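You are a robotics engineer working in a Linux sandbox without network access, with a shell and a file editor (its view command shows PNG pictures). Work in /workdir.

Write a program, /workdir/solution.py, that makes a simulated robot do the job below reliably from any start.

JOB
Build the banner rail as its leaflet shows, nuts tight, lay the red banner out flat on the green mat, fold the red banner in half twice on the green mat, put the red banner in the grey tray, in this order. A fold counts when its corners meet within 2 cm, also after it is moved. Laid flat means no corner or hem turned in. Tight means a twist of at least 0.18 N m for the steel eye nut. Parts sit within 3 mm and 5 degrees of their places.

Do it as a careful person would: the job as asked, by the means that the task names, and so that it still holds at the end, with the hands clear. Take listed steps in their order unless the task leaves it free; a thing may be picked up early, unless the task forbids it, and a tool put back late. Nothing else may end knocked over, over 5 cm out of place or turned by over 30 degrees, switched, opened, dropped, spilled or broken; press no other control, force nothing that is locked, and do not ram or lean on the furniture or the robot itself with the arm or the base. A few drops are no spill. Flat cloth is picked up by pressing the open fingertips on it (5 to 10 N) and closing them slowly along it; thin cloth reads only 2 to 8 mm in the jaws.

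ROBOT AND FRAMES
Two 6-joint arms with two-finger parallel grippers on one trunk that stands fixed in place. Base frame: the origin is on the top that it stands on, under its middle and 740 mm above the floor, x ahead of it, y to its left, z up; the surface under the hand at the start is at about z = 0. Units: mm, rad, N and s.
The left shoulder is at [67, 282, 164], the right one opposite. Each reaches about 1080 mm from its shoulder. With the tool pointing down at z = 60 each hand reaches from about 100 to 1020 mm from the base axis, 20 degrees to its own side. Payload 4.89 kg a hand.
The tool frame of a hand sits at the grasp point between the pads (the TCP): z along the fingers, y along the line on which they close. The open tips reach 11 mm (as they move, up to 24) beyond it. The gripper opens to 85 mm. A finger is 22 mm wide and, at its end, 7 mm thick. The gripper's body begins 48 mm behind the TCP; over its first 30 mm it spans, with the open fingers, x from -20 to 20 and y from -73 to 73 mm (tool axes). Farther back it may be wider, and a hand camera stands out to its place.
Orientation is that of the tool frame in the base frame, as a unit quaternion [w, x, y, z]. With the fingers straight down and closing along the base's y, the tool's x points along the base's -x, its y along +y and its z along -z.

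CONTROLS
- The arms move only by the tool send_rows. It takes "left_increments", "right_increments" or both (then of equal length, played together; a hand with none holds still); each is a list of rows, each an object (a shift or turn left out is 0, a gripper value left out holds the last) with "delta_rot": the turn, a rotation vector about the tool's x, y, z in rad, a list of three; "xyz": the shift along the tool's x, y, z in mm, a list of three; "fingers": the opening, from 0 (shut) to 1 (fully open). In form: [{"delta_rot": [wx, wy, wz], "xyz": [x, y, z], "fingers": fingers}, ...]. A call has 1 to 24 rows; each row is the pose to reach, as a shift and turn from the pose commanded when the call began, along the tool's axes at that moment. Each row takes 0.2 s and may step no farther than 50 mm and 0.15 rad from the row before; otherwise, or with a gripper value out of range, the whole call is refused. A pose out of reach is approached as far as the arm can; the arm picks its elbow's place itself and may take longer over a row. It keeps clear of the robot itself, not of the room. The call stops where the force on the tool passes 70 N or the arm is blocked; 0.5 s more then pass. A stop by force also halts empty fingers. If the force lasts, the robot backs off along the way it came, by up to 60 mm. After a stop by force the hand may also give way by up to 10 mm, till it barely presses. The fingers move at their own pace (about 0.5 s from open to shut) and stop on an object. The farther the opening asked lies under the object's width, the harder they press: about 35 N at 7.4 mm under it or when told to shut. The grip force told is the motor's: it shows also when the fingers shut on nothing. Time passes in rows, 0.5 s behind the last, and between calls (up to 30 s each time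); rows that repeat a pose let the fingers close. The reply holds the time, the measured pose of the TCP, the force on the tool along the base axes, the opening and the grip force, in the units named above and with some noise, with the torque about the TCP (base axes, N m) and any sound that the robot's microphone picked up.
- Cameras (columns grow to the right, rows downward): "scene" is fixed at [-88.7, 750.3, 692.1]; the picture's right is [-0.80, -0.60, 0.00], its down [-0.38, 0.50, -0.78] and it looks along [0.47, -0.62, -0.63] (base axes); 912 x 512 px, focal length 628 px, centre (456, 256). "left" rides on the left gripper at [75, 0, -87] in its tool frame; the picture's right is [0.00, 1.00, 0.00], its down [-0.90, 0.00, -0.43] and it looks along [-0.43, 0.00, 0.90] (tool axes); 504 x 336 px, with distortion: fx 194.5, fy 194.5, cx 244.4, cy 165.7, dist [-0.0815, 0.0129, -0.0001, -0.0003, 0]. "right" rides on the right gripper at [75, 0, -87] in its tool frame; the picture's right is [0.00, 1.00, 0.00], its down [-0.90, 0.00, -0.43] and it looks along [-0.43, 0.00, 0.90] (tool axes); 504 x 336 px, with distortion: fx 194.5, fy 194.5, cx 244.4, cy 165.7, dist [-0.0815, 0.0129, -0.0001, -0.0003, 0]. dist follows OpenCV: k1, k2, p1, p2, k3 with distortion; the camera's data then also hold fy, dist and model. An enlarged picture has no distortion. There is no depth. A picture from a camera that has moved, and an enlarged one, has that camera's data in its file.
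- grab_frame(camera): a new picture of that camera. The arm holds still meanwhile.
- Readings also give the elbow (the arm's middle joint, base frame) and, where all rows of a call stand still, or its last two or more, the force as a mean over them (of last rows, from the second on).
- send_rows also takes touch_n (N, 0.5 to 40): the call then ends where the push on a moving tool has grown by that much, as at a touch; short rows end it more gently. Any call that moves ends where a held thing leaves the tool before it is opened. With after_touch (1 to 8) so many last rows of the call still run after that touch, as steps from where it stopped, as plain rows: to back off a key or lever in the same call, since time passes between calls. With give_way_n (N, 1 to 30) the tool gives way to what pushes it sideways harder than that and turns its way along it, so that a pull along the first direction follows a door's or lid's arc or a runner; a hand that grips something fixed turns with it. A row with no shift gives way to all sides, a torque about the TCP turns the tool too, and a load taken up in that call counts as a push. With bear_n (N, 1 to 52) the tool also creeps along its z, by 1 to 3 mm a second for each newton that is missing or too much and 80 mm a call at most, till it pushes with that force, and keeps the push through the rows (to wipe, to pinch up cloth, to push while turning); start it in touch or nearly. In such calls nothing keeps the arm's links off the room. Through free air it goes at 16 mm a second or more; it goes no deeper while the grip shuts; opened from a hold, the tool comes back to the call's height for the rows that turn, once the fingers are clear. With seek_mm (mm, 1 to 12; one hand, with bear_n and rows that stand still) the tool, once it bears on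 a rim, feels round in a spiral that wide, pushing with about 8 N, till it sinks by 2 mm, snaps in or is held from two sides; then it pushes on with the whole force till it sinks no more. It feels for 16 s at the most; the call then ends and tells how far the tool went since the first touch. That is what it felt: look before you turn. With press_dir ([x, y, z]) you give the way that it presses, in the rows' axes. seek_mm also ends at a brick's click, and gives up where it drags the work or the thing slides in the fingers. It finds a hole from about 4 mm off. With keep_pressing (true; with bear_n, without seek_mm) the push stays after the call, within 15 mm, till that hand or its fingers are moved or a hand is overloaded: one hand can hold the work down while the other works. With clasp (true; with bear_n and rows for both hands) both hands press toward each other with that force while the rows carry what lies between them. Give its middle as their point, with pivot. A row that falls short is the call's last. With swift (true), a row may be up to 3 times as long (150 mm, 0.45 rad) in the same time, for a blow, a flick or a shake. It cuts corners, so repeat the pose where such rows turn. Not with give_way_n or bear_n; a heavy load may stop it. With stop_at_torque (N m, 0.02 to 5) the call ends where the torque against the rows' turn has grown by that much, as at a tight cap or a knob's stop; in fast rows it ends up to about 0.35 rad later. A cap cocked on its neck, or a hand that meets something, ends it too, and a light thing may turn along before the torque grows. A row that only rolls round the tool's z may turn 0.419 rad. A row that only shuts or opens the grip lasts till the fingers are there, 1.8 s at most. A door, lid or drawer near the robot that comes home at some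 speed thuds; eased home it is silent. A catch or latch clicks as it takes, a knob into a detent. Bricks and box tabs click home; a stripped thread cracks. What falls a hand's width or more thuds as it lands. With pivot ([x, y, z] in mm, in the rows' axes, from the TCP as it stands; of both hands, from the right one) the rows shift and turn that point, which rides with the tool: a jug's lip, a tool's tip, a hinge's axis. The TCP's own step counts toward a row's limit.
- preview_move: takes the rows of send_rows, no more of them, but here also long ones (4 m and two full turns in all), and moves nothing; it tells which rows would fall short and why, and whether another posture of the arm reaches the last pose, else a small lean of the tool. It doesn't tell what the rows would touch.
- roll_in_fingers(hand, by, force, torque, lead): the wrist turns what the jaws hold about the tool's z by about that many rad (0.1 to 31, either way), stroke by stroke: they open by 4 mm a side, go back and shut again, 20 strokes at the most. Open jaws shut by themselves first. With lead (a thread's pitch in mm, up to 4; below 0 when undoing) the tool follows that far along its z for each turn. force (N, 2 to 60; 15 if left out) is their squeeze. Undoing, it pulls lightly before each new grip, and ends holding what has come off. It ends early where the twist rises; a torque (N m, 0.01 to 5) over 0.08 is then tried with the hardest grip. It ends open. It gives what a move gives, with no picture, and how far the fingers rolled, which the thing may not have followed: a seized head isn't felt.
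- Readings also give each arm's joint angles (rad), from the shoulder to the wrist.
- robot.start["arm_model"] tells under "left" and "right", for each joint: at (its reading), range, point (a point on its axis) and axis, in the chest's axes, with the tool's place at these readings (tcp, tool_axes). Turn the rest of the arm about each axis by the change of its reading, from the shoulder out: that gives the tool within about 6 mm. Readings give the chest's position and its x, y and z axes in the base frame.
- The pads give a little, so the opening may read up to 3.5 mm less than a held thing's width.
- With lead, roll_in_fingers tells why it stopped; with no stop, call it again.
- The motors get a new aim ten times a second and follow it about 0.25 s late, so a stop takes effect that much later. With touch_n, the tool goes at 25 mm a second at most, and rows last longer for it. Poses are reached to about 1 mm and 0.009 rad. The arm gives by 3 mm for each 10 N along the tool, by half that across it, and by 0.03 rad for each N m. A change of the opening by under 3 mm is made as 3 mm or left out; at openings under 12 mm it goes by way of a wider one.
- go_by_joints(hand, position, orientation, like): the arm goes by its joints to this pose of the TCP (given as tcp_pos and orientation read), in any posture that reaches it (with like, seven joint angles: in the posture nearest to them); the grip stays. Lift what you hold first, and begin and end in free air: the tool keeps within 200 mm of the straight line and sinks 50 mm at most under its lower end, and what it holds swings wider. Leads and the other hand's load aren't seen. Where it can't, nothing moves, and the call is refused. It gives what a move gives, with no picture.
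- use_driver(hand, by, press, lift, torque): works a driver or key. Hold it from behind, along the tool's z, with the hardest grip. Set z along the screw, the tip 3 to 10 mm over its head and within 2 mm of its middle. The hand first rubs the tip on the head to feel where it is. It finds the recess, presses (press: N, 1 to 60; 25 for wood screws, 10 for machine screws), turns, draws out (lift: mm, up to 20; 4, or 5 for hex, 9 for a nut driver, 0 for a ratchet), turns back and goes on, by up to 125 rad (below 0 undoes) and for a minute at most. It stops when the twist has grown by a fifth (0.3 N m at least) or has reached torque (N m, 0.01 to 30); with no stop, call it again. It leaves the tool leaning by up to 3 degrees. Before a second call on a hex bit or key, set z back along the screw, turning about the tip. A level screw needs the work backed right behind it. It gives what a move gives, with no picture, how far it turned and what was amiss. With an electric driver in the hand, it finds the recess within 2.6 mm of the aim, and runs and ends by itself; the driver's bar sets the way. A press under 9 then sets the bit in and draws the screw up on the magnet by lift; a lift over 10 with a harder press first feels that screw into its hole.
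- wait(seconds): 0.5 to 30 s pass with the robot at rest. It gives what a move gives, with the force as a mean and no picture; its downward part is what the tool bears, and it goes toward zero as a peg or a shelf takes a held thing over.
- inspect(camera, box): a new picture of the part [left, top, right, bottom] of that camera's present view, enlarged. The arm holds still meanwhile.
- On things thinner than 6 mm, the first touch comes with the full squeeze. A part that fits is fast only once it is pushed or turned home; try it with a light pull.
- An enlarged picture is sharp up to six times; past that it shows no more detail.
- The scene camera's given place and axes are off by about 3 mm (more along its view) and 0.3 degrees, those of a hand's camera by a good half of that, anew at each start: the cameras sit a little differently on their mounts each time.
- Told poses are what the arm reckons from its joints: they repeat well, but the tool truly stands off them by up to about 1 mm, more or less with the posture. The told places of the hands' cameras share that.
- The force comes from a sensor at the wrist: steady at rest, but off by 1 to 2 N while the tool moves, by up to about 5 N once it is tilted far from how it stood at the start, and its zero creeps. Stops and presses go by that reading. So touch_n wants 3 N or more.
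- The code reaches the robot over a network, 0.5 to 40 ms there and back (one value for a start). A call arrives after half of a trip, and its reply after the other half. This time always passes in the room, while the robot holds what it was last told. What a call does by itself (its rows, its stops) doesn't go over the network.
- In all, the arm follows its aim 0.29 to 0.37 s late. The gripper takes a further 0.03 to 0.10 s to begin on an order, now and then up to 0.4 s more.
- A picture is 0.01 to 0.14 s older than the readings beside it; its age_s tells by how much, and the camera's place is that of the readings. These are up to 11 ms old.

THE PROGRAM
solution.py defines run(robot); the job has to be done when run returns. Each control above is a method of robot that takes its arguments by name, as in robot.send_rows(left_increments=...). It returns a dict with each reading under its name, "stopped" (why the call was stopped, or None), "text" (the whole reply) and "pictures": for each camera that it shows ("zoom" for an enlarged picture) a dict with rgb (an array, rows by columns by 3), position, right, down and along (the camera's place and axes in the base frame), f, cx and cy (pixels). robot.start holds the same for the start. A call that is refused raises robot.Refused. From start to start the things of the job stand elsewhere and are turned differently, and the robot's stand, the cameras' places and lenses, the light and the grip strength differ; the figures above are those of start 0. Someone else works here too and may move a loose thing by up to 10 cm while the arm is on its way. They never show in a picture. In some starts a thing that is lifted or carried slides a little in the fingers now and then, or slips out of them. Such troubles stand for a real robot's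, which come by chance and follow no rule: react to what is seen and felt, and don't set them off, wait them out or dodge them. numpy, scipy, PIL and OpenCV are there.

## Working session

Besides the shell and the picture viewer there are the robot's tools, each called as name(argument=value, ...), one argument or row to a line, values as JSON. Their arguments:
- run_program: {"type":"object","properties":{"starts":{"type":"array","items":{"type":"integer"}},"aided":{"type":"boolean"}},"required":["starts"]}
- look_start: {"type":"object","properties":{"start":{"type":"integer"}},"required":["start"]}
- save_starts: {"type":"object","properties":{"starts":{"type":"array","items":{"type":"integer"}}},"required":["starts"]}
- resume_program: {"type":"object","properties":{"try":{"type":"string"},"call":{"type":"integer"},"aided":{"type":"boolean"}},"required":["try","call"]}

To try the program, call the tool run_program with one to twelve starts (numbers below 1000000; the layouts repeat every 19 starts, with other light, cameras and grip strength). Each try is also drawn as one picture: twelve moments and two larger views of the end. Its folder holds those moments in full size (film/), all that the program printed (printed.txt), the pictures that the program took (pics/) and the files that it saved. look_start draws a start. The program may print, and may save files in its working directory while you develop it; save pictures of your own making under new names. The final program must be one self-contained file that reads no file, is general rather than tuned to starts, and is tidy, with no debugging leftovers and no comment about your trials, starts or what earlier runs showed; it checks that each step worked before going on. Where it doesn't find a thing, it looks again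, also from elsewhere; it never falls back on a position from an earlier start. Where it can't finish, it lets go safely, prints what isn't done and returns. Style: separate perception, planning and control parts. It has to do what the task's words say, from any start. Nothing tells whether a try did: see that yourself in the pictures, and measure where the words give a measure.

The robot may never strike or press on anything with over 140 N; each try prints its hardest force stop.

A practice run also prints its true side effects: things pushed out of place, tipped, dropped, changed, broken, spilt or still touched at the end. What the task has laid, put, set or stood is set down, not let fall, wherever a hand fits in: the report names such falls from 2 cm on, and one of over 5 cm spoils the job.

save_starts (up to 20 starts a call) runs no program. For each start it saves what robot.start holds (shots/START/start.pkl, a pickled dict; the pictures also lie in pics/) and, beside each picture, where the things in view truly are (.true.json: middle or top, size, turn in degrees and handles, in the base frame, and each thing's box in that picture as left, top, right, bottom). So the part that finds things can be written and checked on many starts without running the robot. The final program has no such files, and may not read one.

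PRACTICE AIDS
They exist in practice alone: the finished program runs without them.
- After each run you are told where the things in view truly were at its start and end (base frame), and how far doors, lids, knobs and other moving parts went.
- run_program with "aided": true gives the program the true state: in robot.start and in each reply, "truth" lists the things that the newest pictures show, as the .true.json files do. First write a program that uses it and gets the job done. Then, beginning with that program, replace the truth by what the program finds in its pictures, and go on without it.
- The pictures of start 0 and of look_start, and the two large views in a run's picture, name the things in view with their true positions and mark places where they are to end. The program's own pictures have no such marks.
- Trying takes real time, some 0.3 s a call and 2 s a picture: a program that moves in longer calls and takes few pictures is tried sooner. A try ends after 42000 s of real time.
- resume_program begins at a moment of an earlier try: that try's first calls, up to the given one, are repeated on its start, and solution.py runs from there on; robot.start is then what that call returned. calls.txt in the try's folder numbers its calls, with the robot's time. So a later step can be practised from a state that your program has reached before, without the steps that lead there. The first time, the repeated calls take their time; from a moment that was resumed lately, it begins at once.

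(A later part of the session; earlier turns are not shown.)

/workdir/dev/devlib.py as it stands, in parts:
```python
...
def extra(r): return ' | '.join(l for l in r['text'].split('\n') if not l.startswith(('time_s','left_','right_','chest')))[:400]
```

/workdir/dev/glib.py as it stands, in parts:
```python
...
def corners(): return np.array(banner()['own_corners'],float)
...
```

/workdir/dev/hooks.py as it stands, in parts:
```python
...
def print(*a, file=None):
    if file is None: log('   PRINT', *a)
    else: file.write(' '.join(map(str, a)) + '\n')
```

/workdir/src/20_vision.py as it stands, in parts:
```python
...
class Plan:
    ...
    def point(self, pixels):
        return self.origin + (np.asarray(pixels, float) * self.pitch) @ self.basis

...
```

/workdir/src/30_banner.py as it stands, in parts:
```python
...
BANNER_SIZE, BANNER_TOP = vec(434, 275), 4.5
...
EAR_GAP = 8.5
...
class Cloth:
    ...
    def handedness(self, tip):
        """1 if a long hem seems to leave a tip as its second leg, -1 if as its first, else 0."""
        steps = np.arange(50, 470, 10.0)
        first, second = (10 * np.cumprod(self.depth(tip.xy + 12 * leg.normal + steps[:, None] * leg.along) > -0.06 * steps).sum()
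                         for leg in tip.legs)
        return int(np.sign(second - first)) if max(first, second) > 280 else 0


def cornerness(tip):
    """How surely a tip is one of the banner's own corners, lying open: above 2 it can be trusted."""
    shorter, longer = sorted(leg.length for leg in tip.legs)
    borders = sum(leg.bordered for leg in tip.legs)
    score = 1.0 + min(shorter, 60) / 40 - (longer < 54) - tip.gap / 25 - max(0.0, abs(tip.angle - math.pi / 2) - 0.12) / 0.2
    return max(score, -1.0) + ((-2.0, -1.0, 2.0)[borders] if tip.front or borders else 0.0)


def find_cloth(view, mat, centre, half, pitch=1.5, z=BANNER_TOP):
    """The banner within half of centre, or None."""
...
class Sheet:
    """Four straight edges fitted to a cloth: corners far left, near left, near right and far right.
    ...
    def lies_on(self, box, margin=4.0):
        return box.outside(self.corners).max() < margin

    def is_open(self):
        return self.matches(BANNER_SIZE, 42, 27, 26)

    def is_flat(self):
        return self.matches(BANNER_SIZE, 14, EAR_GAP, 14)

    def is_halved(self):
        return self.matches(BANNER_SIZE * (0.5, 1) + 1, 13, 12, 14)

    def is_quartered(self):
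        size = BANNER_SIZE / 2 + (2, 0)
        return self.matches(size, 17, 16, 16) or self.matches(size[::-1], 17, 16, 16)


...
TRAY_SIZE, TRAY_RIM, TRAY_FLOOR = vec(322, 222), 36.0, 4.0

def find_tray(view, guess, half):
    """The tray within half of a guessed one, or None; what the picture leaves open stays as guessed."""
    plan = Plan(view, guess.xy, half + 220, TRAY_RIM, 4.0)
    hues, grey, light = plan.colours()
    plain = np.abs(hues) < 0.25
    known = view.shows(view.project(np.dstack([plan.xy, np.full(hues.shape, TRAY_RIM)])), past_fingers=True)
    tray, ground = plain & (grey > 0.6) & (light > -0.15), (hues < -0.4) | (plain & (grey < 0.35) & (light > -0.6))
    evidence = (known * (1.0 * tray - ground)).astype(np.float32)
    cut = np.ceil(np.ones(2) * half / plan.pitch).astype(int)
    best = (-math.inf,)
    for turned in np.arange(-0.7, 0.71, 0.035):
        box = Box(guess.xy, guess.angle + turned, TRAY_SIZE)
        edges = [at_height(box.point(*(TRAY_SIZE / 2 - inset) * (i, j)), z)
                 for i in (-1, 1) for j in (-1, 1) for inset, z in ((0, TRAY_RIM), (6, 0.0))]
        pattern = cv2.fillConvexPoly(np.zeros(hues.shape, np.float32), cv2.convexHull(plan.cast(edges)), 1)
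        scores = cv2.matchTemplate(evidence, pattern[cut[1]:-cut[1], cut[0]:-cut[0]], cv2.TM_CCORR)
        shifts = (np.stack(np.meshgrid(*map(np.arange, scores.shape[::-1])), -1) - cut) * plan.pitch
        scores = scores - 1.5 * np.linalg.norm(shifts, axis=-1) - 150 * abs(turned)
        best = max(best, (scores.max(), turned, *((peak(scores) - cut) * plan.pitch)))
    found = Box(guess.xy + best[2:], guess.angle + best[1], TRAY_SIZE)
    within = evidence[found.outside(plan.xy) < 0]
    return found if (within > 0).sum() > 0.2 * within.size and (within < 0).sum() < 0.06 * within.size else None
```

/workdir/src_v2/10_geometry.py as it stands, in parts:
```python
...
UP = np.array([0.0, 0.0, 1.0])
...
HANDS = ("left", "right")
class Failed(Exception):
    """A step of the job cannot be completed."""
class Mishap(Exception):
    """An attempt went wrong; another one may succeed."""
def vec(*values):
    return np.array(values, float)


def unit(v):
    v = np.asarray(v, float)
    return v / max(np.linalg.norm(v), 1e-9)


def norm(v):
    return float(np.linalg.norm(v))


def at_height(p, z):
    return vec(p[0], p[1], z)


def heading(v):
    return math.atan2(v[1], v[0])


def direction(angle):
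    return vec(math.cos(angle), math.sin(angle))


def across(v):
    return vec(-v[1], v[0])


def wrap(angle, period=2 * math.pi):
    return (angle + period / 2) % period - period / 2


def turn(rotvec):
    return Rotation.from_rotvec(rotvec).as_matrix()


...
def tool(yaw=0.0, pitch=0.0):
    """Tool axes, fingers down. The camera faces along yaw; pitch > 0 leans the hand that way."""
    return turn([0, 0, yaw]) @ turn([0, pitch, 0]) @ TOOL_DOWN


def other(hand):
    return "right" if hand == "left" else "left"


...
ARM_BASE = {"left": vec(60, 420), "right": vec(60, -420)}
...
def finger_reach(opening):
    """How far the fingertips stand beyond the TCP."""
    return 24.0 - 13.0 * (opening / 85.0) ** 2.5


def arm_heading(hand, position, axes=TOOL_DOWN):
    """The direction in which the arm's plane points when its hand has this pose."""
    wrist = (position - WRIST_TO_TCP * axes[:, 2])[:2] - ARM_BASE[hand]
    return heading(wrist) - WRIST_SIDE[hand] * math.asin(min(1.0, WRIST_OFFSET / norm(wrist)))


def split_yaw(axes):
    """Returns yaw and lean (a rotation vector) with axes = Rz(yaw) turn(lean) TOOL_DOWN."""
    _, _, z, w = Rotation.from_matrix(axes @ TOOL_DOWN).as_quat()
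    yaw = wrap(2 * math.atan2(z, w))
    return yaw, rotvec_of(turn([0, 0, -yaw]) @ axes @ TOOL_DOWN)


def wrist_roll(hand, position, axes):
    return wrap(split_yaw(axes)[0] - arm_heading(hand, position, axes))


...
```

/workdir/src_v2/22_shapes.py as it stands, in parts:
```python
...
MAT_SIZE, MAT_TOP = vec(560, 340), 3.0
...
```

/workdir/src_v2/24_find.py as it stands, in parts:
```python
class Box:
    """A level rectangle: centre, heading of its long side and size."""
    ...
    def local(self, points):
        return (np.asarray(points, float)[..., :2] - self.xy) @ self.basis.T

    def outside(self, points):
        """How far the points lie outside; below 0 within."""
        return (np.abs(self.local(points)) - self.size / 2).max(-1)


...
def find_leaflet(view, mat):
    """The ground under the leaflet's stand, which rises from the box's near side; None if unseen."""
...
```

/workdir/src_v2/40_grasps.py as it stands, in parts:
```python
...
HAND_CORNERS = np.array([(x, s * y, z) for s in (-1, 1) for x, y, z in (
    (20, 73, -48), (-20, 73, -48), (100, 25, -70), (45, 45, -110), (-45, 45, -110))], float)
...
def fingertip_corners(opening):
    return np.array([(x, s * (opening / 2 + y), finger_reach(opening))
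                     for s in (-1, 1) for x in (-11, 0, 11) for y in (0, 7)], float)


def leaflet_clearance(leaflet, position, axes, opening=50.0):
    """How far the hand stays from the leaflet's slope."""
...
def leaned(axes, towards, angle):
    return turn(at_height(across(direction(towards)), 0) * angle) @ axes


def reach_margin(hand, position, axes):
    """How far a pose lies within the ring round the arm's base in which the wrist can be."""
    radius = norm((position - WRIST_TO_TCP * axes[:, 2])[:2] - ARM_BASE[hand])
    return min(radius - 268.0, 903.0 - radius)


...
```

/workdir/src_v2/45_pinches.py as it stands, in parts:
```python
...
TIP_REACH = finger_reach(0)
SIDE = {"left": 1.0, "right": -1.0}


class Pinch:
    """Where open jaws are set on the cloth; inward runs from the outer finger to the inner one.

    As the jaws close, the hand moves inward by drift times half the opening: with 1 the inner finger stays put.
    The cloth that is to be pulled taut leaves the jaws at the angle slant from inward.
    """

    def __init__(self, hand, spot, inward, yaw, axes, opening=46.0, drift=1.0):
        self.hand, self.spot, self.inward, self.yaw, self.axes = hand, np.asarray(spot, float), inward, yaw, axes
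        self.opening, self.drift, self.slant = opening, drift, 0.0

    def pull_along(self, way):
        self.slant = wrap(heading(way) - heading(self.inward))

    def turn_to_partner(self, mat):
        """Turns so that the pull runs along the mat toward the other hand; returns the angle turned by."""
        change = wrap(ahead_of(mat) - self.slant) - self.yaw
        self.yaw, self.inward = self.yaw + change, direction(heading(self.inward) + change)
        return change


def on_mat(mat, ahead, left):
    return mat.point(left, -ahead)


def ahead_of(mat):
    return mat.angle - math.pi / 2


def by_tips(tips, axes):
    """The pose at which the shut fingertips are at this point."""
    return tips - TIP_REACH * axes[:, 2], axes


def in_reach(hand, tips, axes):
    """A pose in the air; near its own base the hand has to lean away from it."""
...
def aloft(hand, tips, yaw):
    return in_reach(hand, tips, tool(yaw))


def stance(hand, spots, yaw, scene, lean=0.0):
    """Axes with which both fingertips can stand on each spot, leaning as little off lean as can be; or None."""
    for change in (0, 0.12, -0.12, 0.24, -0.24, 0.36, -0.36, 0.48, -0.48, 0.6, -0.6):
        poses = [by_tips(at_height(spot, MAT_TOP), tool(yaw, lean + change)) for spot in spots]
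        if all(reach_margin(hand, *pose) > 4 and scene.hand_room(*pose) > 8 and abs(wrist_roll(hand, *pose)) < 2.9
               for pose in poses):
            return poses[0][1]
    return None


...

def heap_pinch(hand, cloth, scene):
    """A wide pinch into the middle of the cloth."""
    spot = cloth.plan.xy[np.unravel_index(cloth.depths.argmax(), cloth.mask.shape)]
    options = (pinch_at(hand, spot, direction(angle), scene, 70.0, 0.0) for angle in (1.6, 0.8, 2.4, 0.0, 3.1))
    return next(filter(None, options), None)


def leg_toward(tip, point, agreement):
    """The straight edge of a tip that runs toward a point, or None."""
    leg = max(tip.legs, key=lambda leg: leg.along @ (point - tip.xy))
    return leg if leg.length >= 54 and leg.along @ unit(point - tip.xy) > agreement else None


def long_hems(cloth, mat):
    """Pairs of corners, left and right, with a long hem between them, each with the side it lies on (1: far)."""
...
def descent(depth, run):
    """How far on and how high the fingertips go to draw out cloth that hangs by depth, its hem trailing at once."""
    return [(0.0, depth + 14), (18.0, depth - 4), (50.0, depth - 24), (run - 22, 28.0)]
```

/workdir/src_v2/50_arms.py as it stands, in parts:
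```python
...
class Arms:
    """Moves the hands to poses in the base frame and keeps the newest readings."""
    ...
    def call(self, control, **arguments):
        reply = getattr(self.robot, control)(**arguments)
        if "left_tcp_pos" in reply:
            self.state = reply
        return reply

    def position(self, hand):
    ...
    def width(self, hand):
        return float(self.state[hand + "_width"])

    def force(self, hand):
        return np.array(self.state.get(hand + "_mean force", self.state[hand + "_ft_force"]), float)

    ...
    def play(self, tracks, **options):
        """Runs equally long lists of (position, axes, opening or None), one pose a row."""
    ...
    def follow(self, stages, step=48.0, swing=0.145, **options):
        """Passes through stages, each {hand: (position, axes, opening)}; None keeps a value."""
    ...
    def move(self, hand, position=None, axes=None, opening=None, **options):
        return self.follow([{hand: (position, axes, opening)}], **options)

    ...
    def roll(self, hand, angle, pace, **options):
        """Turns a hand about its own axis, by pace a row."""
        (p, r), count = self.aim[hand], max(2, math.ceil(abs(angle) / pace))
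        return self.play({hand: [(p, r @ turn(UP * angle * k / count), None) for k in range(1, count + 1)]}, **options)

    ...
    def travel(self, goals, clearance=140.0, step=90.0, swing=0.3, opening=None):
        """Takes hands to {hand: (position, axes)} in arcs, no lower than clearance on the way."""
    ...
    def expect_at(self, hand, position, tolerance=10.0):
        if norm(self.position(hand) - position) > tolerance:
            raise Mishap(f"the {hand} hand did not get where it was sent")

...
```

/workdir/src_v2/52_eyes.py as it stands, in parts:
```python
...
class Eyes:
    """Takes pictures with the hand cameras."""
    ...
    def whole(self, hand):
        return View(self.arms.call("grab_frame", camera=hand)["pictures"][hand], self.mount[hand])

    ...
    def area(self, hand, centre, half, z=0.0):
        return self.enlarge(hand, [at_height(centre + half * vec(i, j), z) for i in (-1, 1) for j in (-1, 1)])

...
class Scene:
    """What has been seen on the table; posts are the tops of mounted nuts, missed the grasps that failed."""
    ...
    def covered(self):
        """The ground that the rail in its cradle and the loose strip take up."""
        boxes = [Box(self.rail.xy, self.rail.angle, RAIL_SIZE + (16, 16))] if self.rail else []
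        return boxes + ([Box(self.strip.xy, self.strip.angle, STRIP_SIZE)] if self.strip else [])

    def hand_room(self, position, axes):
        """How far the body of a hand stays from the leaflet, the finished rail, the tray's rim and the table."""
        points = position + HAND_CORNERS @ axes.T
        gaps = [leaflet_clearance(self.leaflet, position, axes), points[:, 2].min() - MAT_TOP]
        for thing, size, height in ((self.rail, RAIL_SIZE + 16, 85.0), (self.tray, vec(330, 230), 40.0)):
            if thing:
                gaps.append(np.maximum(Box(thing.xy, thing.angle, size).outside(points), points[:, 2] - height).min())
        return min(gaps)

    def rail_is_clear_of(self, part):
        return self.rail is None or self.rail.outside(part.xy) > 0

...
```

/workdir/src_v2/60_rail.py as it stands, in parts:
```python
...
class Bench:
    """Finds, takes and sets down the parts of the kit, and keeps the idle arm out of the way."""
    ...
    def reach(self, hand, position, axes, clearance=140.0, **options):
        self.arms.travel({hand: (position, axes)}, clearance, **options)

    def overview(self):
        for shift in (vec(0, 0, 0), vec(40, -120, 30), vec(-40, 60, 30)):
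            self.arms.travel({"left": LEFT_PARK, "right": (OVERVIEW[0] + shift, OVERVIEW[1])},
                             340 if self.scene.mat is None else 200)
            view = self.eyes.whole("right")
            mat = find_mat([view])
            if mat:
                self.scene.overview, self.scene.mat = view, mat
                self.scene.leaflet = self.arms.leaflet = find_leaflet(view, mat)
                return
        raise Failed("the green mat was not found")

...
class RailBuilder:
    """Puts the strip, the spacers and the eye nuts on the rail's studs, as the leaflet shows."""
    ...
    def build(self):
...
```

```bash
cd /workdir && python - <<'EOF'
p='src/45_pinches.py'; s=open(p).read()
s=s.replace('''    As the jaws close, the hand moves inward by drift times half the opening: with 1 the inner finger stays put.
    The cloth that is to be pulled taut leaves the jaws at the angle slant from inward.
    """

    def __init__(self, hand, spot, inward, yaw, axes, opening=46.0, drift=1.0):
        self.hand, self.spot, self.inward, self.yaw, self.axes = hand, np.asarray(spot, float), inward, yaw, axes
        self.opening, self.drift, self.slant = opening, drift, 0.0
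''','''    The hand first moves inward by lead, and as the jaws close by drift times half the opening: with 1 the
    inner finger stays put. The cloth that is to be pulled taut leaves the jaws at the angle slant from inward.
    """

    def __init__(self, hand, spot, inward, yaw, axes, opening, drift):
        self.hand, self.spot, self.inward, self.yaw, self.axes = hand, np.asarray(spot, float), inward, yaw, axes
        self.opening, self.drift, self.lead, self.slant = opening, drift, 0.0, 0.0
''')
old=s[s.index("def stance("):s.index("def heap_pinch(")]
new='''def stance(hand, spots, yaw, opening, scene, lean=0.0):
    """Axes with which both fingertips can stand on each spot, leaning as little off lean as can be; or None."""
    for change in (0, 0.12, -0.12, 0.24, -0.24, 0.36, -0.36, 0.48, -0.48, 0.6, -0.6):
        poses = [by_tips(at_height(spot, MAT_TOP), tool(yaw, lean + change)) for spot in spots]
        if all(reach_margin(hand, *pose) > 4 and norm(pose[0][:2] - ARM_BASE[hand]) > NEAREST_REACH
               and scene.hand_room(*pose, opening) > 8 and abs(wrist_roll(hand, *pose)) < 2.9 for pose in poses):
            return poses[0][1]
    return None


def pinch_at(hand, spot, inward, scene, opening=44.0, drift=1.0):
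    """A pinch whose inner finger is the one that normally faces the other hand, or None if out of reach."""
    for way in heading(inward) + vec(0, 0.13, -0.13, 0.26, -0.26):
        yaw = way + SIDE[hand] * math.pi / 2
        axes = stance(hand, [spot, spot + direction(way) * drift * opening / 2], yaw, opening, scene)
        if axes is not None:
            facing = arm_heading(hand, at_height(spot, 0), axes)
            return Pinch(hand, spot, direction(way), facing + wrap(yaw - facing), axes, opening, drift)
    return None


def leg_pinch(hand, cloth, tip, legs, scene, further=0.0):
    """A pinch that closes along a hem beside a tip, on the first of these legs that is in reach."""
    for leg in legs:
        spot = tip.xy + leg.along * (40 + further + np.clip(1.4 * tip.gap - 20, 0, 25)) + leg.normal * 10
        depth = np.mean(cloth.depth([spot + leg.along * step for step in (-10, 0, 26)]))
        pinch = pinch_at(hand, spot + leg.normal * np.clip(10 - depth, -6, 8), leg.along, scene)
        if pinch:
            return pinch
    return None


def corner_pinches(cloth, scene):
    """Pinches for the right hand, each with the face that it holds; the likeliest right-handed corner first."""
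    options = []
    for tip in cloth.tips():
        pinch = leg_pinch("right", cloth, tip, [leg for leg in tip.legs[::-1] if leg.length > 0], scene)
        if pinch:
            pinch.pull_along(tip.inward)
            jut = min(norm(tip.xy - cloth.centre), 170)
            options.append((cornerness(tip) + jut / 25 + 2 * cloth.handedness(tip), pinch, tip.front))
    return [option[1:] for option in sorted(options, key=lambda option: -option[0])]


'''
s=s.replace(old,new)
old=s[s.index("def heap_pinch("):s.index("def leg_toward(")]
new='''def heap_pinch(hand, cloth, scene):
    """A wide pinch as near to the middle of the cloth as is in reach, or None."""
    depths = np.where(cloth.mask, cloth.depths, 0)
    while depths.max() > 8:
        spot = cloth.plan.xy[np.unravel_index(depths.argmax(), depths.shape)]
        for angle in (1.6, 0.8, 2.4, 0.0, 3.1):
            pinch = pinch_at(hand, spot, direction(angle), scene, 70.0, 0.0)
            if pinch:
                return pinch
        depths[np.linalg.norm(cloth.plan.xy - spot, axis=-1) < 35] = 0
    return None


'''
s=s.replace(old,new)
s=s.replace('''SIDE = {"left": 1.0, "right": -1.0}
''','''NEAREST_REACH = 195.0
SIDE = {"left": 1.0, "right": -1.0}
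''')
s+='''

def fold_pinches(ends, insets, leans, opening, scene):
    """Pinches at both ends of a line, closing across it; all but the opening are given for left and right."""
    pinches = []
    for hand, end, opposite, inset, lean in zip(HANDS, ends, ends[::-1], insets, leans):
        inward = unit(opposite - end)
        yaw = heading(inward if lean < 0 else -inward)
        axes = stance(hand, [end + inward * inset], yaw, opening, scene, lean)
        if axes is None:
            return None
        pinches.append(Pinch(hand, end + inward * inset, across(inward), yaw, axes, opening, 0.0))
    return pinches


def spine_pinch(sheet, scene, opening=56.0, lead=10.0):
    """A pinch over the middle of the last fold, which faces the robot or the right; None if out of reach."""
    ends = max(((sheet.corners[k - 1], sheet.corners[k]) for k in range(4) if sheet.sides[k] > sheet.sides.mean()),
               key=lambda ends: across(ends[1] - ends[0]).sum())
    inward = across(unit(ends[1] - ends[0]))
    pinch = pinch_at("right", np.mean(ends, 0) + inward * (opening / 2 - lead - 3), inward, scene, opening)
    if pinch:
        pinch.lead = lead
    return pinch


# ======================================================================================
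# Planning: sliding the open banner over the mat
# ======================================================================================

# Fingertips that press on the cloth at spot and move by shift.
Slide = namedtuple("Slide", "hand spot shift axes opening")


def slide_between(hands, start, end, scene, opening=30.0):
    """A slide for the first of these hands that reaches both places, or None."""
    for hand in hands:
        for yaw in ahead_of(scene.mat) - SIDE[hand] * vec(0, 1.57, 0.8, -0.8, -1.57):
            axes = stance(hand, [start, end], yaw, opening, scene)
            if axes is not None:
                return Slide(hand, start, end - start, axes, opening)
    return None


def scrape_slides(sheet, index, scene):
    """Two slides that take a corner which is turned under out past the mat's edge and back, so that it catches there."""
    corner, ear = sheet.corners[index], 1.41 * sheet.gaps[index]
    hands = HANDS if index < 2 else HANDS[::-1]
    for behind, beside in ((index ^ 1, 3 - index), (3 - index, index ^ 1)):
        out, inward = unit(corner - sheet.corners[behind]), unit(sheet.corners[beside] - corner)
        steps = np.arange(0, 200, 2.0)
        track = corner + steps[:, None] * out
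        past, free = scene.mat.outside(track), np.logical_and.accumulate(scene.ground_room(track) > -4)
        usable = free & (past > ear + 8) & (past < ear + 22)
        if usable.any():
            shift = out * steps[usable].max()
            near, far = corner - out * (ear + 30) + inward * 40, sheet.corners[behind] + shift + out * 45 + inward * 35
            slides = [slide_between(hands, near, near + shift, scene), slide_between(hands, far, far - shift - 5 * out, scene)]
            if all(slides):
                return slides
    return None


def stretch_slides(sheet, scene, avoid):
    """The side to pull, and slides for both hands that draw it out from the opposite one and keep all on the mat."""
    options = []
    for side in range(4):
        a, b, c, d = np.roll(sheet.corners, 1 - side, 0)
        along, (length, depth) = unit(c - d), np.roll(BANNER_SIZE, side)
        out = -across(along)
        for pull in range(6, 140, 12):
            ends = [(c + d) / 2 + out * (pull + depth) + along * way * length / 2 for way in (-1, 1)]
            overhang = scene.mat.outside(ends + [c + out * pull, d + out * pull]).max()
            cost = (abs(norm(c - d) - length) + sheet.dents[side - 2] + 3 * max(0.0, overhang + 6) + 0.1 * pull
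                    + 10 * (side % 2) + 15 * (side == avoid))
            insets = [26 * (along - out), -26 * (along + out)]
            moves = [(corner + inset, end + inset) for corner, end, inset in zip((a, b), ends, insets)]
            options.append((cost, side, sorted(moves, key=lambda move: -move[0] @ (0.5, 1))))
    for _, side, moves in sorted(options, key=lambda option: option[0])[:20]:
        slides = [slide_between([hand], *move, scene) for hand, move in zip(HANDS, moves)]
        if all(slides):
            return side, slides
    return None, None
'''
open(p,'w').write(s)

p='src/52_eyes.py'; s=open(p).read()
old=s[s.index("    def hand_room("):s.index("    def rail_is_clear_of")]
new='''    def hand_room(self, position, axes, opening):
        """How far a hand that stands on the table stays from the leaflet, the finished rail and the tray's rim."""
        body, tips = (position + points @ axes.T for points in (HAND_CORNERS, fingertip_corners(opening + 16)))
        gaps = [leaflet_clearance(self.leaflet, position, axes), body[:, 2].min() - MAT_TOP]
        if self.rail:
            cradle = self.covered()[0]
            gaps += [np.maximum(cradle.outside(body), body[:, 2] - 85).min(), cradle.outside(tips).min()]
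        if self.tray:
            gaps += [np.maximum(self.tray.outside(body), body[:, 2] - TRAY_RIM).min() - 4,
                     max(self.tray.outside(tips).min(), -self.tray.outside(tips).max() - 4)]
        return min(gaps)

    def ground_room(self, points):
        """How far points on the table lie from what stands round the mat."""
        boxes = self.covered() + [box for box in (self.leaflet, self.tray) if box]
        return np.min([box.outside(points) for box in boxes], 0)

'''
s=s.replace(old,new); open(p,'w').write(s)
EOF
cat > src/70_cloth.py <<'EOF'

# ======================================================================================
# Control: handling cloth
# ======================================================================================

SURVEY_HALF = vec(200, 340)
LOOKOUTS = ((400, -480), (250, -100), (480, 100))


class Fingers:
    """Looks at the banner, pinches it up, carries it, lets it go and slides it."""

    def __init__(self, arms, eyes, scene):
        self.arms, self.eyes, self.scene = arms, eyes, scene

    def standby(self, hand):
        return at_height(on_mat(self.scene.mat, 30, SIDE[hand] * 440), 280), tool(ahead_of(self.scene.mat))

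    def look_over(self, xy, height=370.0):
        """Takes the right hand high above a place, and the left one out of its way."""
        arms, mat = self.arms, self.scene.mat
        away = xy - ARM_BASE["right"]
        xy = ARM_BASE["right"] + unit(away) * np.clip(norm(away), 290, 750)
        if arms.position("left")[1] < xy[1] + 120 or norm(arms.position("left") - arms.position("right")) < 300:
            aside = aloft("right", at_height(on_mat(mat, -60, -190), 230), ahead_of(mat))
            arms.travel({"left": self.standby("left"), "right": aside}, 140, opening=44)
        arms.travel({"left": self.standby("left"), "right": (at_height(xy, height), tool(ahead_of(mat)))}, 140, opening=44)

    def survey(self):
        """The banner as the right hand sees it from above."""
        mat = self.scene.mat
        self.look_over(on_mat(mat, -20, 0))
        cloth = find_cloth(self.eyes.area("right", mat.xy, SURVEY_HALF), mat, mat.xy, SURVEY_HALF)
        if cloth and not cloth.cut_off:
            return cloth
        for lookout in (None,) + LOOKOUTS:
            if lookout:
                self.look_over(vec(*lookout))
            cloth = find_cloth(self.eyes.whole("right"), mat, mat.xy, vec(400, 700), 2.5)
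            if cloth:
                self.look_over(vec(cloth.centre[0] + 30, min(cloth.centre[1], mat.xy[1] + 120)))
                return find_cloth(self.eyes.area("right", cloth.centre, 290), mat, cloth.centre, 290) or cloth
        raise Failed("the banner is not to be seen")

    def tips(self, hand):
        position, axes = self.arms.aim[hand]
        return position + TIP_REACH * axes[:, 2]

    def holds(self, hand):
        return self.arms.width(hand) > 0.4

    def carry(self, stages, **options):
        """Follows stages with cloth in the hands that they name."""
        self.arms.follow(stages, **options)
        for hand in HANDS:
            goals = [stage[hand][0] for stage in stages if hand in stage]
            if goals and not self.holds(hand):
                raise Mishap(f"the banner slipped out of the {hand} hand")
            if goals:
                self.arms.expect_at(hand, goals[-1], 15.0)

    def rise(self, hands, height, step=30):
        self.arms.follow([{hand: (self.arms.position(hand) + height * UP,) for hand in hands}], step=step)

    def come_down(self, touches, cloth, thickness):
        """Brings the open fingertips just above the cloth, once it is seen to lie where it lay."""
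        over, low = {}, {}
        for touch in touches:
            axes = touch.axes
            contact = at_height(touch.spot, MAT_TOP) - finger_reach(touch.opening) * axes[:, 2]
            back = (thickness + 11 * abs(axes[2, 0])) / -axes[2, 2]
            over[touch.hand], low[touch.hand] = (contact - 80 * axes[:, 2], axes), (contact - back * axes[:, 2],)
        idle = other(touches[0].hand)
        if idle not in over and self.arms.width(idle) > 20:
            over[idle] = self.standby(idle)
        self.arms.travel(over, 130, opening=touches[0].opening)
        self.expect_unmoved(touches[-1], cloth, 1.5 * thickness)
        self.arms.follow([low], step=30)

    def expect_unmoved(self, touch, cloth, slack):
        """Compares what a hand sees round its spot with the cloth as it was seen before."""
        near = find_cloth(self.eyes.area(touch.hand, touch.spot, 100), self.scene.mat, touch.spot, 100, 2.0)
        if near:
            depths = cloth.depth(near.plan.xy[near.plan.seen])
            if np.mean(np.where(near.mask[near.plan.seen], depths < -slack, depths > slack)) < 0.06:
                return
        raise Mishap("the banner is no longer where it was seen")

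    def press(self, strokes, force, gap):
        """Presses on the cloth, gap below the fingertips, and runs {hand: [(level shift, opening)]} on it."""
        tracks = {}
        for hand, stroke in strokes.items():
            position, axes = self.arms.aim[hand]
            tracks[hand] = [(position, axes, None)] * (3 + math.ceil(gap / 3)) + [
                (position + at_height(shift, 0), axes, opening) for shift, opening in stroke]
        self.arms.play(tracks, bear_n=force)

    def pinch(self, pinches, cloth, thickness, least=0.4):
        """Pinches the cloth up a little; puts it back and says so if a hand has nothing, or the last too little."""
        self.come_down(pinches, cloth, thickness)
        count, strokes = max(3, round(pinches[0].opening / 15)), {}
        for pinch in pinches:
            shares = [0] * (pinch.lead > 0) + [k / count for k in range(1, count + 1)] + [1]
            strokes[pinch.hand] = [(pinch.inward * (pinch.lead + share * pinch.drift * pinch.opening / 2),
                                    pinch.opening * (1 - share)) for share in shares]
        self.press(strokes, 7.0, thickness)
        self.rise(strokes, 25, 13)
        caught = all(map(self.holds, strokes)) and self.arms.width(pinches[-1].hand) > least
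        if not caught:
            self.rise(strokes, -20, 20)
            self.unpinch(pinches)
        return caught

    def unpinch(self, pinches, extra=0.0):
        """Sets the fingertips down and spreads the ridge between them, the outer one going further by extra."""
        self.press({pinch.hand: [(-pinch.inward * share * (pinch.drift * pinch.opening / 2 + extra), pinch.opening * share)
                                 for share in (1 / 3, 2 / 3, 1, 1)] for pinch in pinches}, 5.0, 6.0)
        self.rise([pinch.hand for pinch in pinches], 60)

    def draw_off(self, stage):
        """Eases the jaws and takes them off the cloth by way of a stage, which lays the held ridge down."""
        self.arms.follow([{hand: (None, None, 18) for hand in stage}, stage,
                          {hand: (position + 50 * UP,) for hand, (position, _) in stage.items()}], step=25)

    def slide(self, slides, cloth=None):
        """Presses on the banner and moves it over the mat."""
        self.come_down(slides, cloth, 6.0)
        count = int(np.clip(math.ceil(max(norm(slide.shift) for slide in slides) / 12), 2, 18))
        self.press({slide.hand: [(slide.shift * k / count, None) for k in range(1, count + 1)] for slide in slides}, 8.0, 6.0)
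        self.rise([slide.hand for slide in slides], 40)

    def recover(self):
        """After a mishap: lays what is still held on the mat, and draws the hands up and out."""
        arms, mat = self.arms, self.scene.mat
        holding = [hand for hand in HANDS if 0.4 < arms.width(hand) < 16]
        if holding:
            spread = 130 if len(holding) > 1 else 190
            yaws = {hand: split_yaw(arms.aim[hand][1])[0] for hand in holding}
            lift = {hand: aloft(hand, at_height(self.tips(hand), max(self.tips(hand)[2], 110)), yaws[hand]) for hand in holding}
            over, down = ({hand: aloft(hand, at_height(on_mat(mat, 30, SIDE[hand] * spread), height), yaws[hand])
                           for hand in holding} for height in (110, 22))
            arms.follow([lift, over, down], step=40)
        arms.follow([{hand: (None, None, 44) for hand in HANDS}])
        clear = {}
        for hand in HANDS:
            position = arms.position(hand)
            away = position[:2] - ARM_BASE[hand]
            clear[hand] = (at_height(ARM_BASE[hand] + unit(away) * max(norm(away), 270), max(position[2], 130)),)
        arms.follow([clear])


class Spreader:
    """Opens the banner.

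    Hung from one corner it trails the opposite one. Laid by these two it shows a third, which has a
    long hem in common with the first; laid by that hem it opens. What is left is slid out.
    """

    def __init__(self, arms, eyes, scene, fingers):
        self.arms, self.eyes, self.scene, self.fingers = arms, eyes, scene, fingers
        self.misses, self.hem_lays, self.held_side, self.slides, self.pulled_side = 0, 0, 0.0, 0, None

    def improve(self, sheet):
        """Takes one step toward a flat banner."""
        if not (self.smooth(sheet) or self.by_hem(sheet.cloth)):
            self.by_corners(sheet.cloth)

    def smooth(self, sheet):
        """Opens a corner that is turned under, or pulls out slack; tells whether the banner was fit for it."""
        if self.slides >= 6 or not sheet.is_open():
            return False
        self.slides += 1
        if max(sheet.gaps) >= EAR_GAP and self.slides % 3:
            slides = scrape_slides(sheet, int(np.argmax(sheet.gaps)), self.scene)
            if slides:
                self.fingers.slide(slides[:1], sheet.cloth)
                self.fingers.slide(slides[1:])
                return True
        self.pulled_side, slides = stretch_slides(sheet, self.scene, self.pulled_side)
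        if slides:
            self.fingers.slide(slides, sheet.cloth)
        return bool(slides)

    def pinch(self, pinches, cloth, thickness):
        caught = self.fingers.pinch(pinches, cloth, thickness)
        self.misses = 0 if caught else self.misses + 1
        if not caught:
            raise Mishap("the fingers did not get the banner")

    def by_hem(self, cloth):
        """Lays the banner by the ends of a long hem; tells whether it had one worth taking."""
        if self.misses > 1 or self.hem_lays >= (3 if cloth.area > 0.85 * BANNER_SIZE.prod() else 1):
            return False
        for a, b, side in sorted(long_hems(cloth, self.scene.mat), key=lambda hem: (2 * self.held_side + 1) * hem[2]):
            pinches = [leg_pinch(hand, cloth, tip, [leg_toward(tip, partner.xy, 0.9)], self.scene, 6 * self.misses)
                       for hand, tip, partner in (("left", a, b), ("right", b, a))]
            if all(pinches) and (side != self.held_side or cloth.area > 0.9 * BANNER_SIZE.prod()):
                self.pinch(pinches, cloth, 7)
                self.hem_lays += 1
                self.lay_by_hem(pinches, side)
                return True
        return False

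    def by_corners(self, cloth):
        """Hangs the banner from its likeliest corner, lays it by a diagonal and, if it can, goes on to a hem."""
        first, front = self.take_first_corner(cloth)
        self.hem_lays, self.held_side = 0, 0.0
        self.draw_out(first, cloth.centre)
        second = self.take_opposite_corner()
        if second is None:
            return self.let_go_of(first)
        self.lay([second, first], 1, 215, (-150, 120), 440, 0)
        self.fingers.unpinch([second], 20)
        third = self.take_next_corner(first, front)
        if third is None:
            return self.fingers.unpinch([first], 20)
        self.lay_by_hem([third, first], -1)

    def take_first_corner(self, cloth):
        """Returns the right hand's pinch and the face that it holds."""
        options = corner_pinches(cloth, self.scene)[:2]
        if self.misses >= len(options):
            options += filter(lambda option: option[0], [(heap_pinch("right", cloth, self.scene), None)])
        if not options:
            return self.fetch_back(cloth)
        pinch, front = options[self.misses % len(options)]
        self.pinch([pinch], cloth, 14)
        return pinch, front

    def fetch_back(self, cloth):
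        """Has the left hand take a banner that lies beyond the right one's reach; it is then laid on the mat."""
        pinch = heap_pinch("left", cloth, self.scene)
        if pinch is None:
            raise Failed("the banner lies out of reach")
        self.pinch([pinch], cloth, 14)
        raise Mishap("the banner lay beyond the right hand's reach")

    def draw_out(self, pinch, middle):
        """Lifts the banner until it hangs free, and draws it along the mat as it comes down."""
        mat = self.scene.mat
        change, top = pinch.turn_to_partner(mat), on_mat(mat, 0, 220)
        stages = [{"right": aloft("right", at_height(xy, height), pinch.yaw - change * share)}
                  for xy, height, share in ((middle, 200, 2 / 3), ((middle + top) / 2, 400, 1 / 3), (top, 490, 0))]
        self.fingers.carry(stages[:2] + [{**stages[2], "rows": 5}, {"rows": 3}], step=60, swing=0.3)
        self.fingers.carry([{"right": aloft("right", at_height(on_mat(mat, 0, left), height), pinch.yaw)}
                            for left, height in ((195, 470), (-30, 270), (-240, 75))], step=45)

    def let_go_of(self, pinch):
        self.arms.follow([{"right": aloft("right", at_height(self.fingers.tips("right"), 18), pinch.yaw)},
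                          {"right": (None, None, 44), "rows": 2}], step=30)

    def look_from_left(self, middle, half):
        mat = self.scene.mat
        self.arms.travel({"left": (at_height(on_mat(mat, -25, 120), 310), tool(ahead_of(mat)))}, 200, opening=44)
        if not self.fingers.holds("right"):
            raise Mishap("the banner slipped out of the right hand")
        return find_cloth(self.eyes.area("left", middle, half), mat, middle, half)

    def take_opposite_corner(self):
        """Pinches the trailing end with the left hand."""
        held = self.fingers.tips("right")
        for attempt in range(3):
            cloth = self.look_from_left(on_mat(self.scene.mat, 0, 110), vec(170, 230))
            tips = [tip for tip in (cloth.tips() if cloth else []) if norm(tip.xy - held[:2]) > 270]
            if not tips:
                return None
            tip = max(tips, key=lambda tip: norm(tip.xy - held[:2]) + 12 * cornerness(tip))
            toward = unit(held[:2] - tip.xy)
            legs = sorted(tip.legs, key=lambda leg: -min(leg.length, 80) - 20 * leg.along @ toward)
            pinch = leg_pinch("left", cloth, tip, legs, self.scene, 6 * attempt)
            if pinch and self.fingers.pinch([pinch], cloth, 9):
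                pinch.pull_along(toward)
                return pinch
        return None

    def take_next_corner(self, first, front):
        """Pinches, with the left hand, a corner on top that has a long hem in common with the right hand's."""
        mat, held = self.scene.mat, self.fingers.tips("right")[:2]
        for attempt in range(2):
            cloth = self.look_from_left(on_mat(mat, -10, 40), vec(190, 260))
            tips = [tip for tip in (cloth.tips() if cloth else []) if 330 < norm(tip.xy - held) < 445
                    and (held - tip.xy) @ direction(ahead_of(mat)) > 100 and leg_toward(tip, held, 0.85)]
            tip = max(tips, key=cornerness, default=None)
            if tip is None or cornerness(tip) < 0 or tip.front != front:
                return None
            pinch = leg_pinch("left", cloth, tip, [leg_toward(tip, held, 0.85)], self.scene, 6 * attempt)
            if pinch and self.fingers.pinch([pinch], cloth, 7):
                first.slant = math.pi / 2 * round(first.slant / (math.pi / 2) + 0.5)
                return pinch
        return None

    def lay_by_hem(self, pinches, side):
        self.held_side, self.slides = side, 0
        self.lay(pinches, side, 250, (-165, 140) if side > 0 else (185, -108), 375, 45)
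        self.fingers.unpinch(pinches, 20)

    def abreast(self, pinches, ahead, left, gap, height):
        """A stage with both hands side by side over the mat."""
        spots = {hand: on_mat(self.scene.mat, ahead, left + SIDE[hand] * gap / 2) for hand in HANDS}
        return {pinch.hand: aloft(pinch.hand, at_height(spots[pinch.hand], height), pinch.yaw) for pinch in pinches}

    def tauten(self, stage_for, gap, longest):
        """Widens the gap between the hands until the cloth pulls; returns the gap."""
        arms, way = self.arms, at_height(self.scene.mat.basis[0], 0)
        slack = arms.force("right") - arms.force("left")
        while gap < longest:
            pull = (arms.force("right") - arms.force("left") - slack) @ way / 2
            if pull > 0.9:
                return gap - min(10.0, 2 * pull)
            gap = min(longest, gap + (20 if pull < 0.4 else 10))
            self.fingers.carry([stage_for(gap), {}, {}])
        return gap

    def lay(self, pinches, way, depth, course, longest, left):
        """Lifts the banner by two pinches until it hangs by depth, and draws it over the mat as it comes down."""
        mat, (start, end) = self.scene.mat, course
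        tips = {hand: self.fingers.tips(hand) for hand in HANDS}
        gap = min(longest, norm(tips["left"] - tips["right"]))
        changes = {pinch.hand: pinch.turn_to_partner(mat) for pinch in pinches}
        stages = []
        for share, height in ((0.3, 0.5 * depth), (0.65, 0.9 * depth), (1.0, depth + 45)):
            stages.append({})
            for pinch in pinches:
                goal = on_mat(mat, start, left + SIDE[pinch.hand] * gap / 2)
                xy = goal + (1 - share) * (tips[pinch.hand][:2] - goal)
                yaw = pinch.yaw - (1 - share) * changes[pinch.hand]
                stages[-1][pinch.hand] = aloft(pinch.hand, at_height(xy, height), yaw)
        self.fingers.carry(stages + [{"rows": 3}], step=45)
        gap = self.tauten(lambda gap: self.abreast(pinches, start, left, gap, depth + 45), gap, longest)
        stages = [self.abreast(pinches, start + way * ahead, left, gap - 8 * (height < 50), height)
                  for ahead, height in descent(depth, abs(end - start))]
        last = {"rows": 2}
        for pinch in pinches:
            spot = on_mat(mat, end, left + SIDE[pinch.hand] * (gap / 2 - 20))
            axes = stance(pinch.hand, [spot, spot - pinch.inward * 42], pinch.yaw, pinch.opening, self.scene)
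            axes = aloft(pinch.hand, at_height(spot, 0), pinch.yaw)[1] if axes is None else axes
            last[pinch.hand] = by_tips(at_height(spot, MAT_TOP + 7 + 11 * abs(axes[2, 0])), axes)
        self.fingers.carry(stages + [last], step=42)


class Folder:
    """Folds the banner by lifting it at the line of the fold and drawing it down over the mat."""

    FOLD_OPENING = 56

    def __init__(self, arms, scene, fingers):
        self.arms, self.scene, self.fingers = arms, scene, fingers
        self.misses = 0

    def held_at(self, pinches, middle, height, way, tilt):
        """A stage with the held line square to the way, and the hands leaning that way by tilt."""
        line = pinches[0].spot - pinches[1].spot
        turned, stage = wrap(heading(across(way)) - heading(line), math.pi), {}
        for pinch in pinches:
            spot = middle + direction(heading(line) + turned) * SIDE[pinch.hand] * norm(line) / 2
            axes = leaned(turn(UP * turned) @ pinch.axes, heading(way), tilt)
            stage[pinch.hand] = in_reach(pinch.hand, at_height(spot, height), axes)
        return stage

    def take(self, pinches, cloth, thickness, least):
        caught = self.fingers.pinch(pinches, cloth, thickness, least if self.misses < 2 else 0.4)
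        self.misses = 0 if caught else self.misses + 1
        if not caught:
            raise Mishap("the fingers did not get all layers of the banner")

    def drape(self, pinches, way, depth, start, end):
        """Lets the banner hang from the held line, and draws it along from start to end as it comes down."""
        stages = [{pinch.hand: (self.arms.aim[pinch.hand][0] + UP * 0.5 * depth,) for pinch in pinches},
                  self.held_at(pinches, start, depth + 24, way, 0.3)]
        stages += [self.held_at(pinches, start + unit(end - start) * ahead, height, way, tilt)
                   for (ahead, height), tilt in zip(descent(depth, norm(end - start)), (0.35, 0.35, 0.35, 0.6))]
        self.fingers.carry(stages + [self.held_at(pinches, end, 12, way, 0.6)], step=30)
        self.fingers.draw_off(self.held_at(pinches, end + 35 * way, 28, way, 0.6))

    def first_fold(self, sheet):
        """Halves the long sides; tells whether the line of the fold was in reach."""
        mat, (far_left, near_left, near_right, far_right) = self.scene.mat, sheet.corners
        ends = [(far_left + far_right) / 2, (near_left + near_right) / 2]
        pinches = fold_pinches(ends, (14, 14), (0.1, -0.1), 50, self.scene)
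        if pinches:
            self.take(pinches, sheet.cloth, 6, 0.4)
            self.drape(pinches, mat.basis[0], 200, on_mat(mat, 5, -115), on_mat(mat, 5, 160))
        return bool(pinches)

    def second_fold(self, sheet):
        """Halves it the other way; the hems land beyond the mat, whose edge opens any that turn under."""
        mat, (far_left, near_left, near_right, far_right) = self.scene.mat, sheet.corners
        ends = [(far_left + near_left) / 2, (far_right + near_right) / 2]
        pinches = fold_pinches(ends, (20, 22 + 5 * self.misses), (-0.2, -0.2), self.FOLD_OPENING, self.scene)
        if pinches:
            self.take(pinches, sheet.cloth, 10, 3.1)
            self.drape(pinches, -direction(ahead_of(mat)), 120, on_mat(mat, 225, -60), on_mat(mat, 5, -10))
        return bool(pinches)


class Stower:
    """Draws the folded banner by its last fold over the tray's rim and lays it down inside."""

    GRIP = (56, 10)

    def __init__(self, arms, eyes, scene, fingers):
        self.arms, self.eyes, self.scene, self.fingers = arms, eyes, scene, fingers

    def find_tray(self):
        scene = self.scene
        beside = Box(on_mat(scene.mat, 0, -430), ahead_of(scene.mat), TRAY_SIZE)
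        for guess in [scene.tray or beside] + [Box(xy, beside.angle, TRAY_SIZE) for xy in LOOKOUTS]:
            self.fingers.look_over(guess.xy + (40, 0), 340)
            scene.tray = find_tray(self.eyes.whole("right"), guess, vec(240, 200))
            if scene.tray:
                return
        raise Failed("the grey tray was not found")

    def stow(self, sheet):
        """Tells whether the folded banner was in reach."""
        fingers, scene = self.fingers, self.scene
        self.find_tray()
        pinch = spine_pinch(sheet, scene, *self.GRIP)
        if pinch is None:
            return False
        if not fingers.pinch([pinch], sheet.cloth, 14):
            raise Mishap("the fingers did not get the folded banner")

        def held_at(xy, height, share=1.0):
            yaw = pinch.yaw + share * wrap(heading(scene.tray.basis[1]) - heading(pinch.inward))
            return {"right": aloft("right", at_height(xy, height), yaw)}

        here, before = fingers.tips("right")[:2], scene.tray.point(0, TRAY_SIZE[1] / 2 + 55)
        if scene.tray.outside(here) > 110:
            aside = here + across(-pinch.inward) * 70 * (pinch.inward @ scene.tray.basis[1] < 0.7) - pinch.inward * 15
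            fingers.carry([held_at(aside, 40, 0.35), held_at((aside + before) / 2, 48, 0.8), held_at(before, 62)], step=30)
        else:
            fingers.carry([held_at(here, 62)], step=30)
        scene.tray = find_tray(self.eyes.whole("right"), scene.tray, 120) or scene.tray
        course = [(side, height) for side, height in ((166, 62), (100, 70), (30, 55), (-45, 22), (-45, 16))
                  if side <= scene.tray.local(fingers.tips("right"))[1] + 20 or side < 0]
        fingers.carry([held_at(scene.tray.point(0, side), height) for side, height in course], step=25)
        fingers.draw_off(held_at(scene.tray.point(0, -65), 34))
        return True

    def survey(self):
        """The banner in the tray, or None if it is not seen there."""
        tray = self.scene.tray
        self.fingers.look_over(tray.xy + (50, 0), 300)
        view = self.eyes.area("right", tray.xy, 200)
        tray = self.scene.tray = find_tray(view, tray, 60) or tray
        cloth = find_cloth(view, self.scene.mat, tray.xy, 200, z=TRAY_FLOOR + 5)
        return cloth if cloth and not cloth.cut_off else None


class BannerJob:
    """Looks at the banner again and again, and does what its state calls for."""

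    LEFT_TO_DO = ("laying the banner flat", "folding it", "folding it", "putting it in the tray")

    def __init__(self, arms, eyes, scene):
        self.scene, self.fingers = scene, Fingers(arms, eyes, scene)
        self.spreader = Spreader(arms, eyes, scene, self.fingers)
        self.folder = Folder(arms, scene, self.fingers)
        self.stower = Stower(arms, eyes, scene, self.fingers)
        self.stage = 0  # seen so far, in this order: 1 flat, 2 halved, 3 quartered

    def do(self):
        for _ in range(45):
            try:
                if self.step():
                    return
            except Mishap as mishap:
                print("trying again:", mishap)
                self.fingers.recover()
        raise Failed(self.LEFT_TO_DO[self.stage] + " did not succeed")

    def step(self):
        """Tells whether the banner lies folded in the tray afterwards."""
        mat = self.scene.mat
        sheet = Sheet(self.fingers.survey(), mat)
        on_the_mat = sheet.lies_on(mat, 8)
        if sheet.is_quartered() and (self.stage == 3 or self.stage == 2 and on_the_mat):
            self.stage = 3
            if self.stower.stow(sheet):
                return self.is_stowed()
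        elif sheet.is_halved() and (self.stage == 2 or self.stage == 1 and on_the_mat):
            self.stage = 2
            if self.folder.second_fold(sheet):
                return False
        elif sheet.is_flat() and on_the_mat:
            self.stage = 1
            if self.folder.first_fold(sheet):
                return False
        self.stage = 0
        self.spreader.improve(sheet)
        return False

    def is_stowed(self):
        cloth = self.stower.survey()
        sheet = cloth and Sheet(cloth, self.scene.tray)
        return bool(sheet) and sheet.is_quartered() and sheet.lies_on(self.scene.tray, 0)
EOF
python - <<'EOF'
p='/workdir/src/70_cloth.py'; s=open(p).read()
s=s.replace('''        self.expect_unmoved(touches[-1], cloth, 1.5 * thickness)
''','''        if cloth:
            self.expect_unmoved(touches[-1], cloth, 1.5 * thickness)
''')
open(p,'w').write(s)
EOF
cat > src/80_run.py <<'EOF'


# ======================================================================================
# The job
# ======================================================================================

def let_go_safely(bench, banner):
    """Sets down whatever is held and lifts the hands clear."""
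    try:
        if bench.held:
            bench.recover()
        elif bench.scene.mat:
            banner.fingers.recover()
    except (Mishap, Failed) as trouble:
        print("the hands are not clear:", trouble)


def run(robot):
    arms, scene = Arms(robot), Scene()
    eyes = Eyes(arms)
    bench, banner = Bench(arms, eyes, scene), BannerJob(arms, eyes, scene)
    undone = "the rail, and laying out, folding and putting away the banner"
    try:
        bench.overview()
        RailBuilder(arms, eyes, scene, bench).build()
        undone = "the banner is not folded in the tray"
        banner.do()
    except (Mishap, Failed) as trouble:
        let_go_safely(bench, banner)
        print(f"not done: {undone} ({trouble})")
    else:
        print("done: the rail is built and the banner lies folded in the tray")
EOF
python - <<'EOF'
p='/workdir/src/60_rail.py'; s=open(p).read()
s=s.replace('''                self.scene.leaflet = self.arms.leaflet = find_leaflet(view, mat)
''','''                self.scene.leaflet = self.arms.leaflet = find_leaflet(view, mat)
                self.scene.tray = find_tray(view, beside(mat), vec(260, 200))
''')
open(p,'w').write(s)
p='/workdir/src/30_banner.py'; s=open(p).read()
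s=s.replace('''def find_tray(view''','''def beside(mat):
    """Where the search for the tray begins."""
    return Box(mat.point(-430), mat.angle - math.pi / 2, TRAY_SIZE)


def find_tray(view''')
open(p,'w').write(s)
p='/workdir/src/70_cloth.py'; s=open(p).read()
s=s.replace('''        beside = Box(on_mat(scene.mat, 0, -430), ahead_of(scene.mat), TRAY_SIZE)
        for guess in [scene.tray or beside] + [Box(xy, beside.angle, TRAY_SIZE) for xy in LOOKOUTS]:''','''        for guess in [scene.tray or beside(scene.mat)] + [Box(xy, ahead_of(scene.mat), TRAY_SIZE) for xy in LOOKOUTS]:''')
open(p,'w').write(s)
p='/workdir/src/50_arms.py'; s=open(p).read()
s=s.replace('''        reply = getattr(self.robot, control)(**arguments)
''','''        try:
            reply = getattr(self.robot, control)(**arguments)
        except self.robot.Refused as refusal:
            raise Mishap(f"the robot refused {control}: {refusal}") from refusal
''')
open(p,'w').write(s)
EOF
```

```text
(no output)
```

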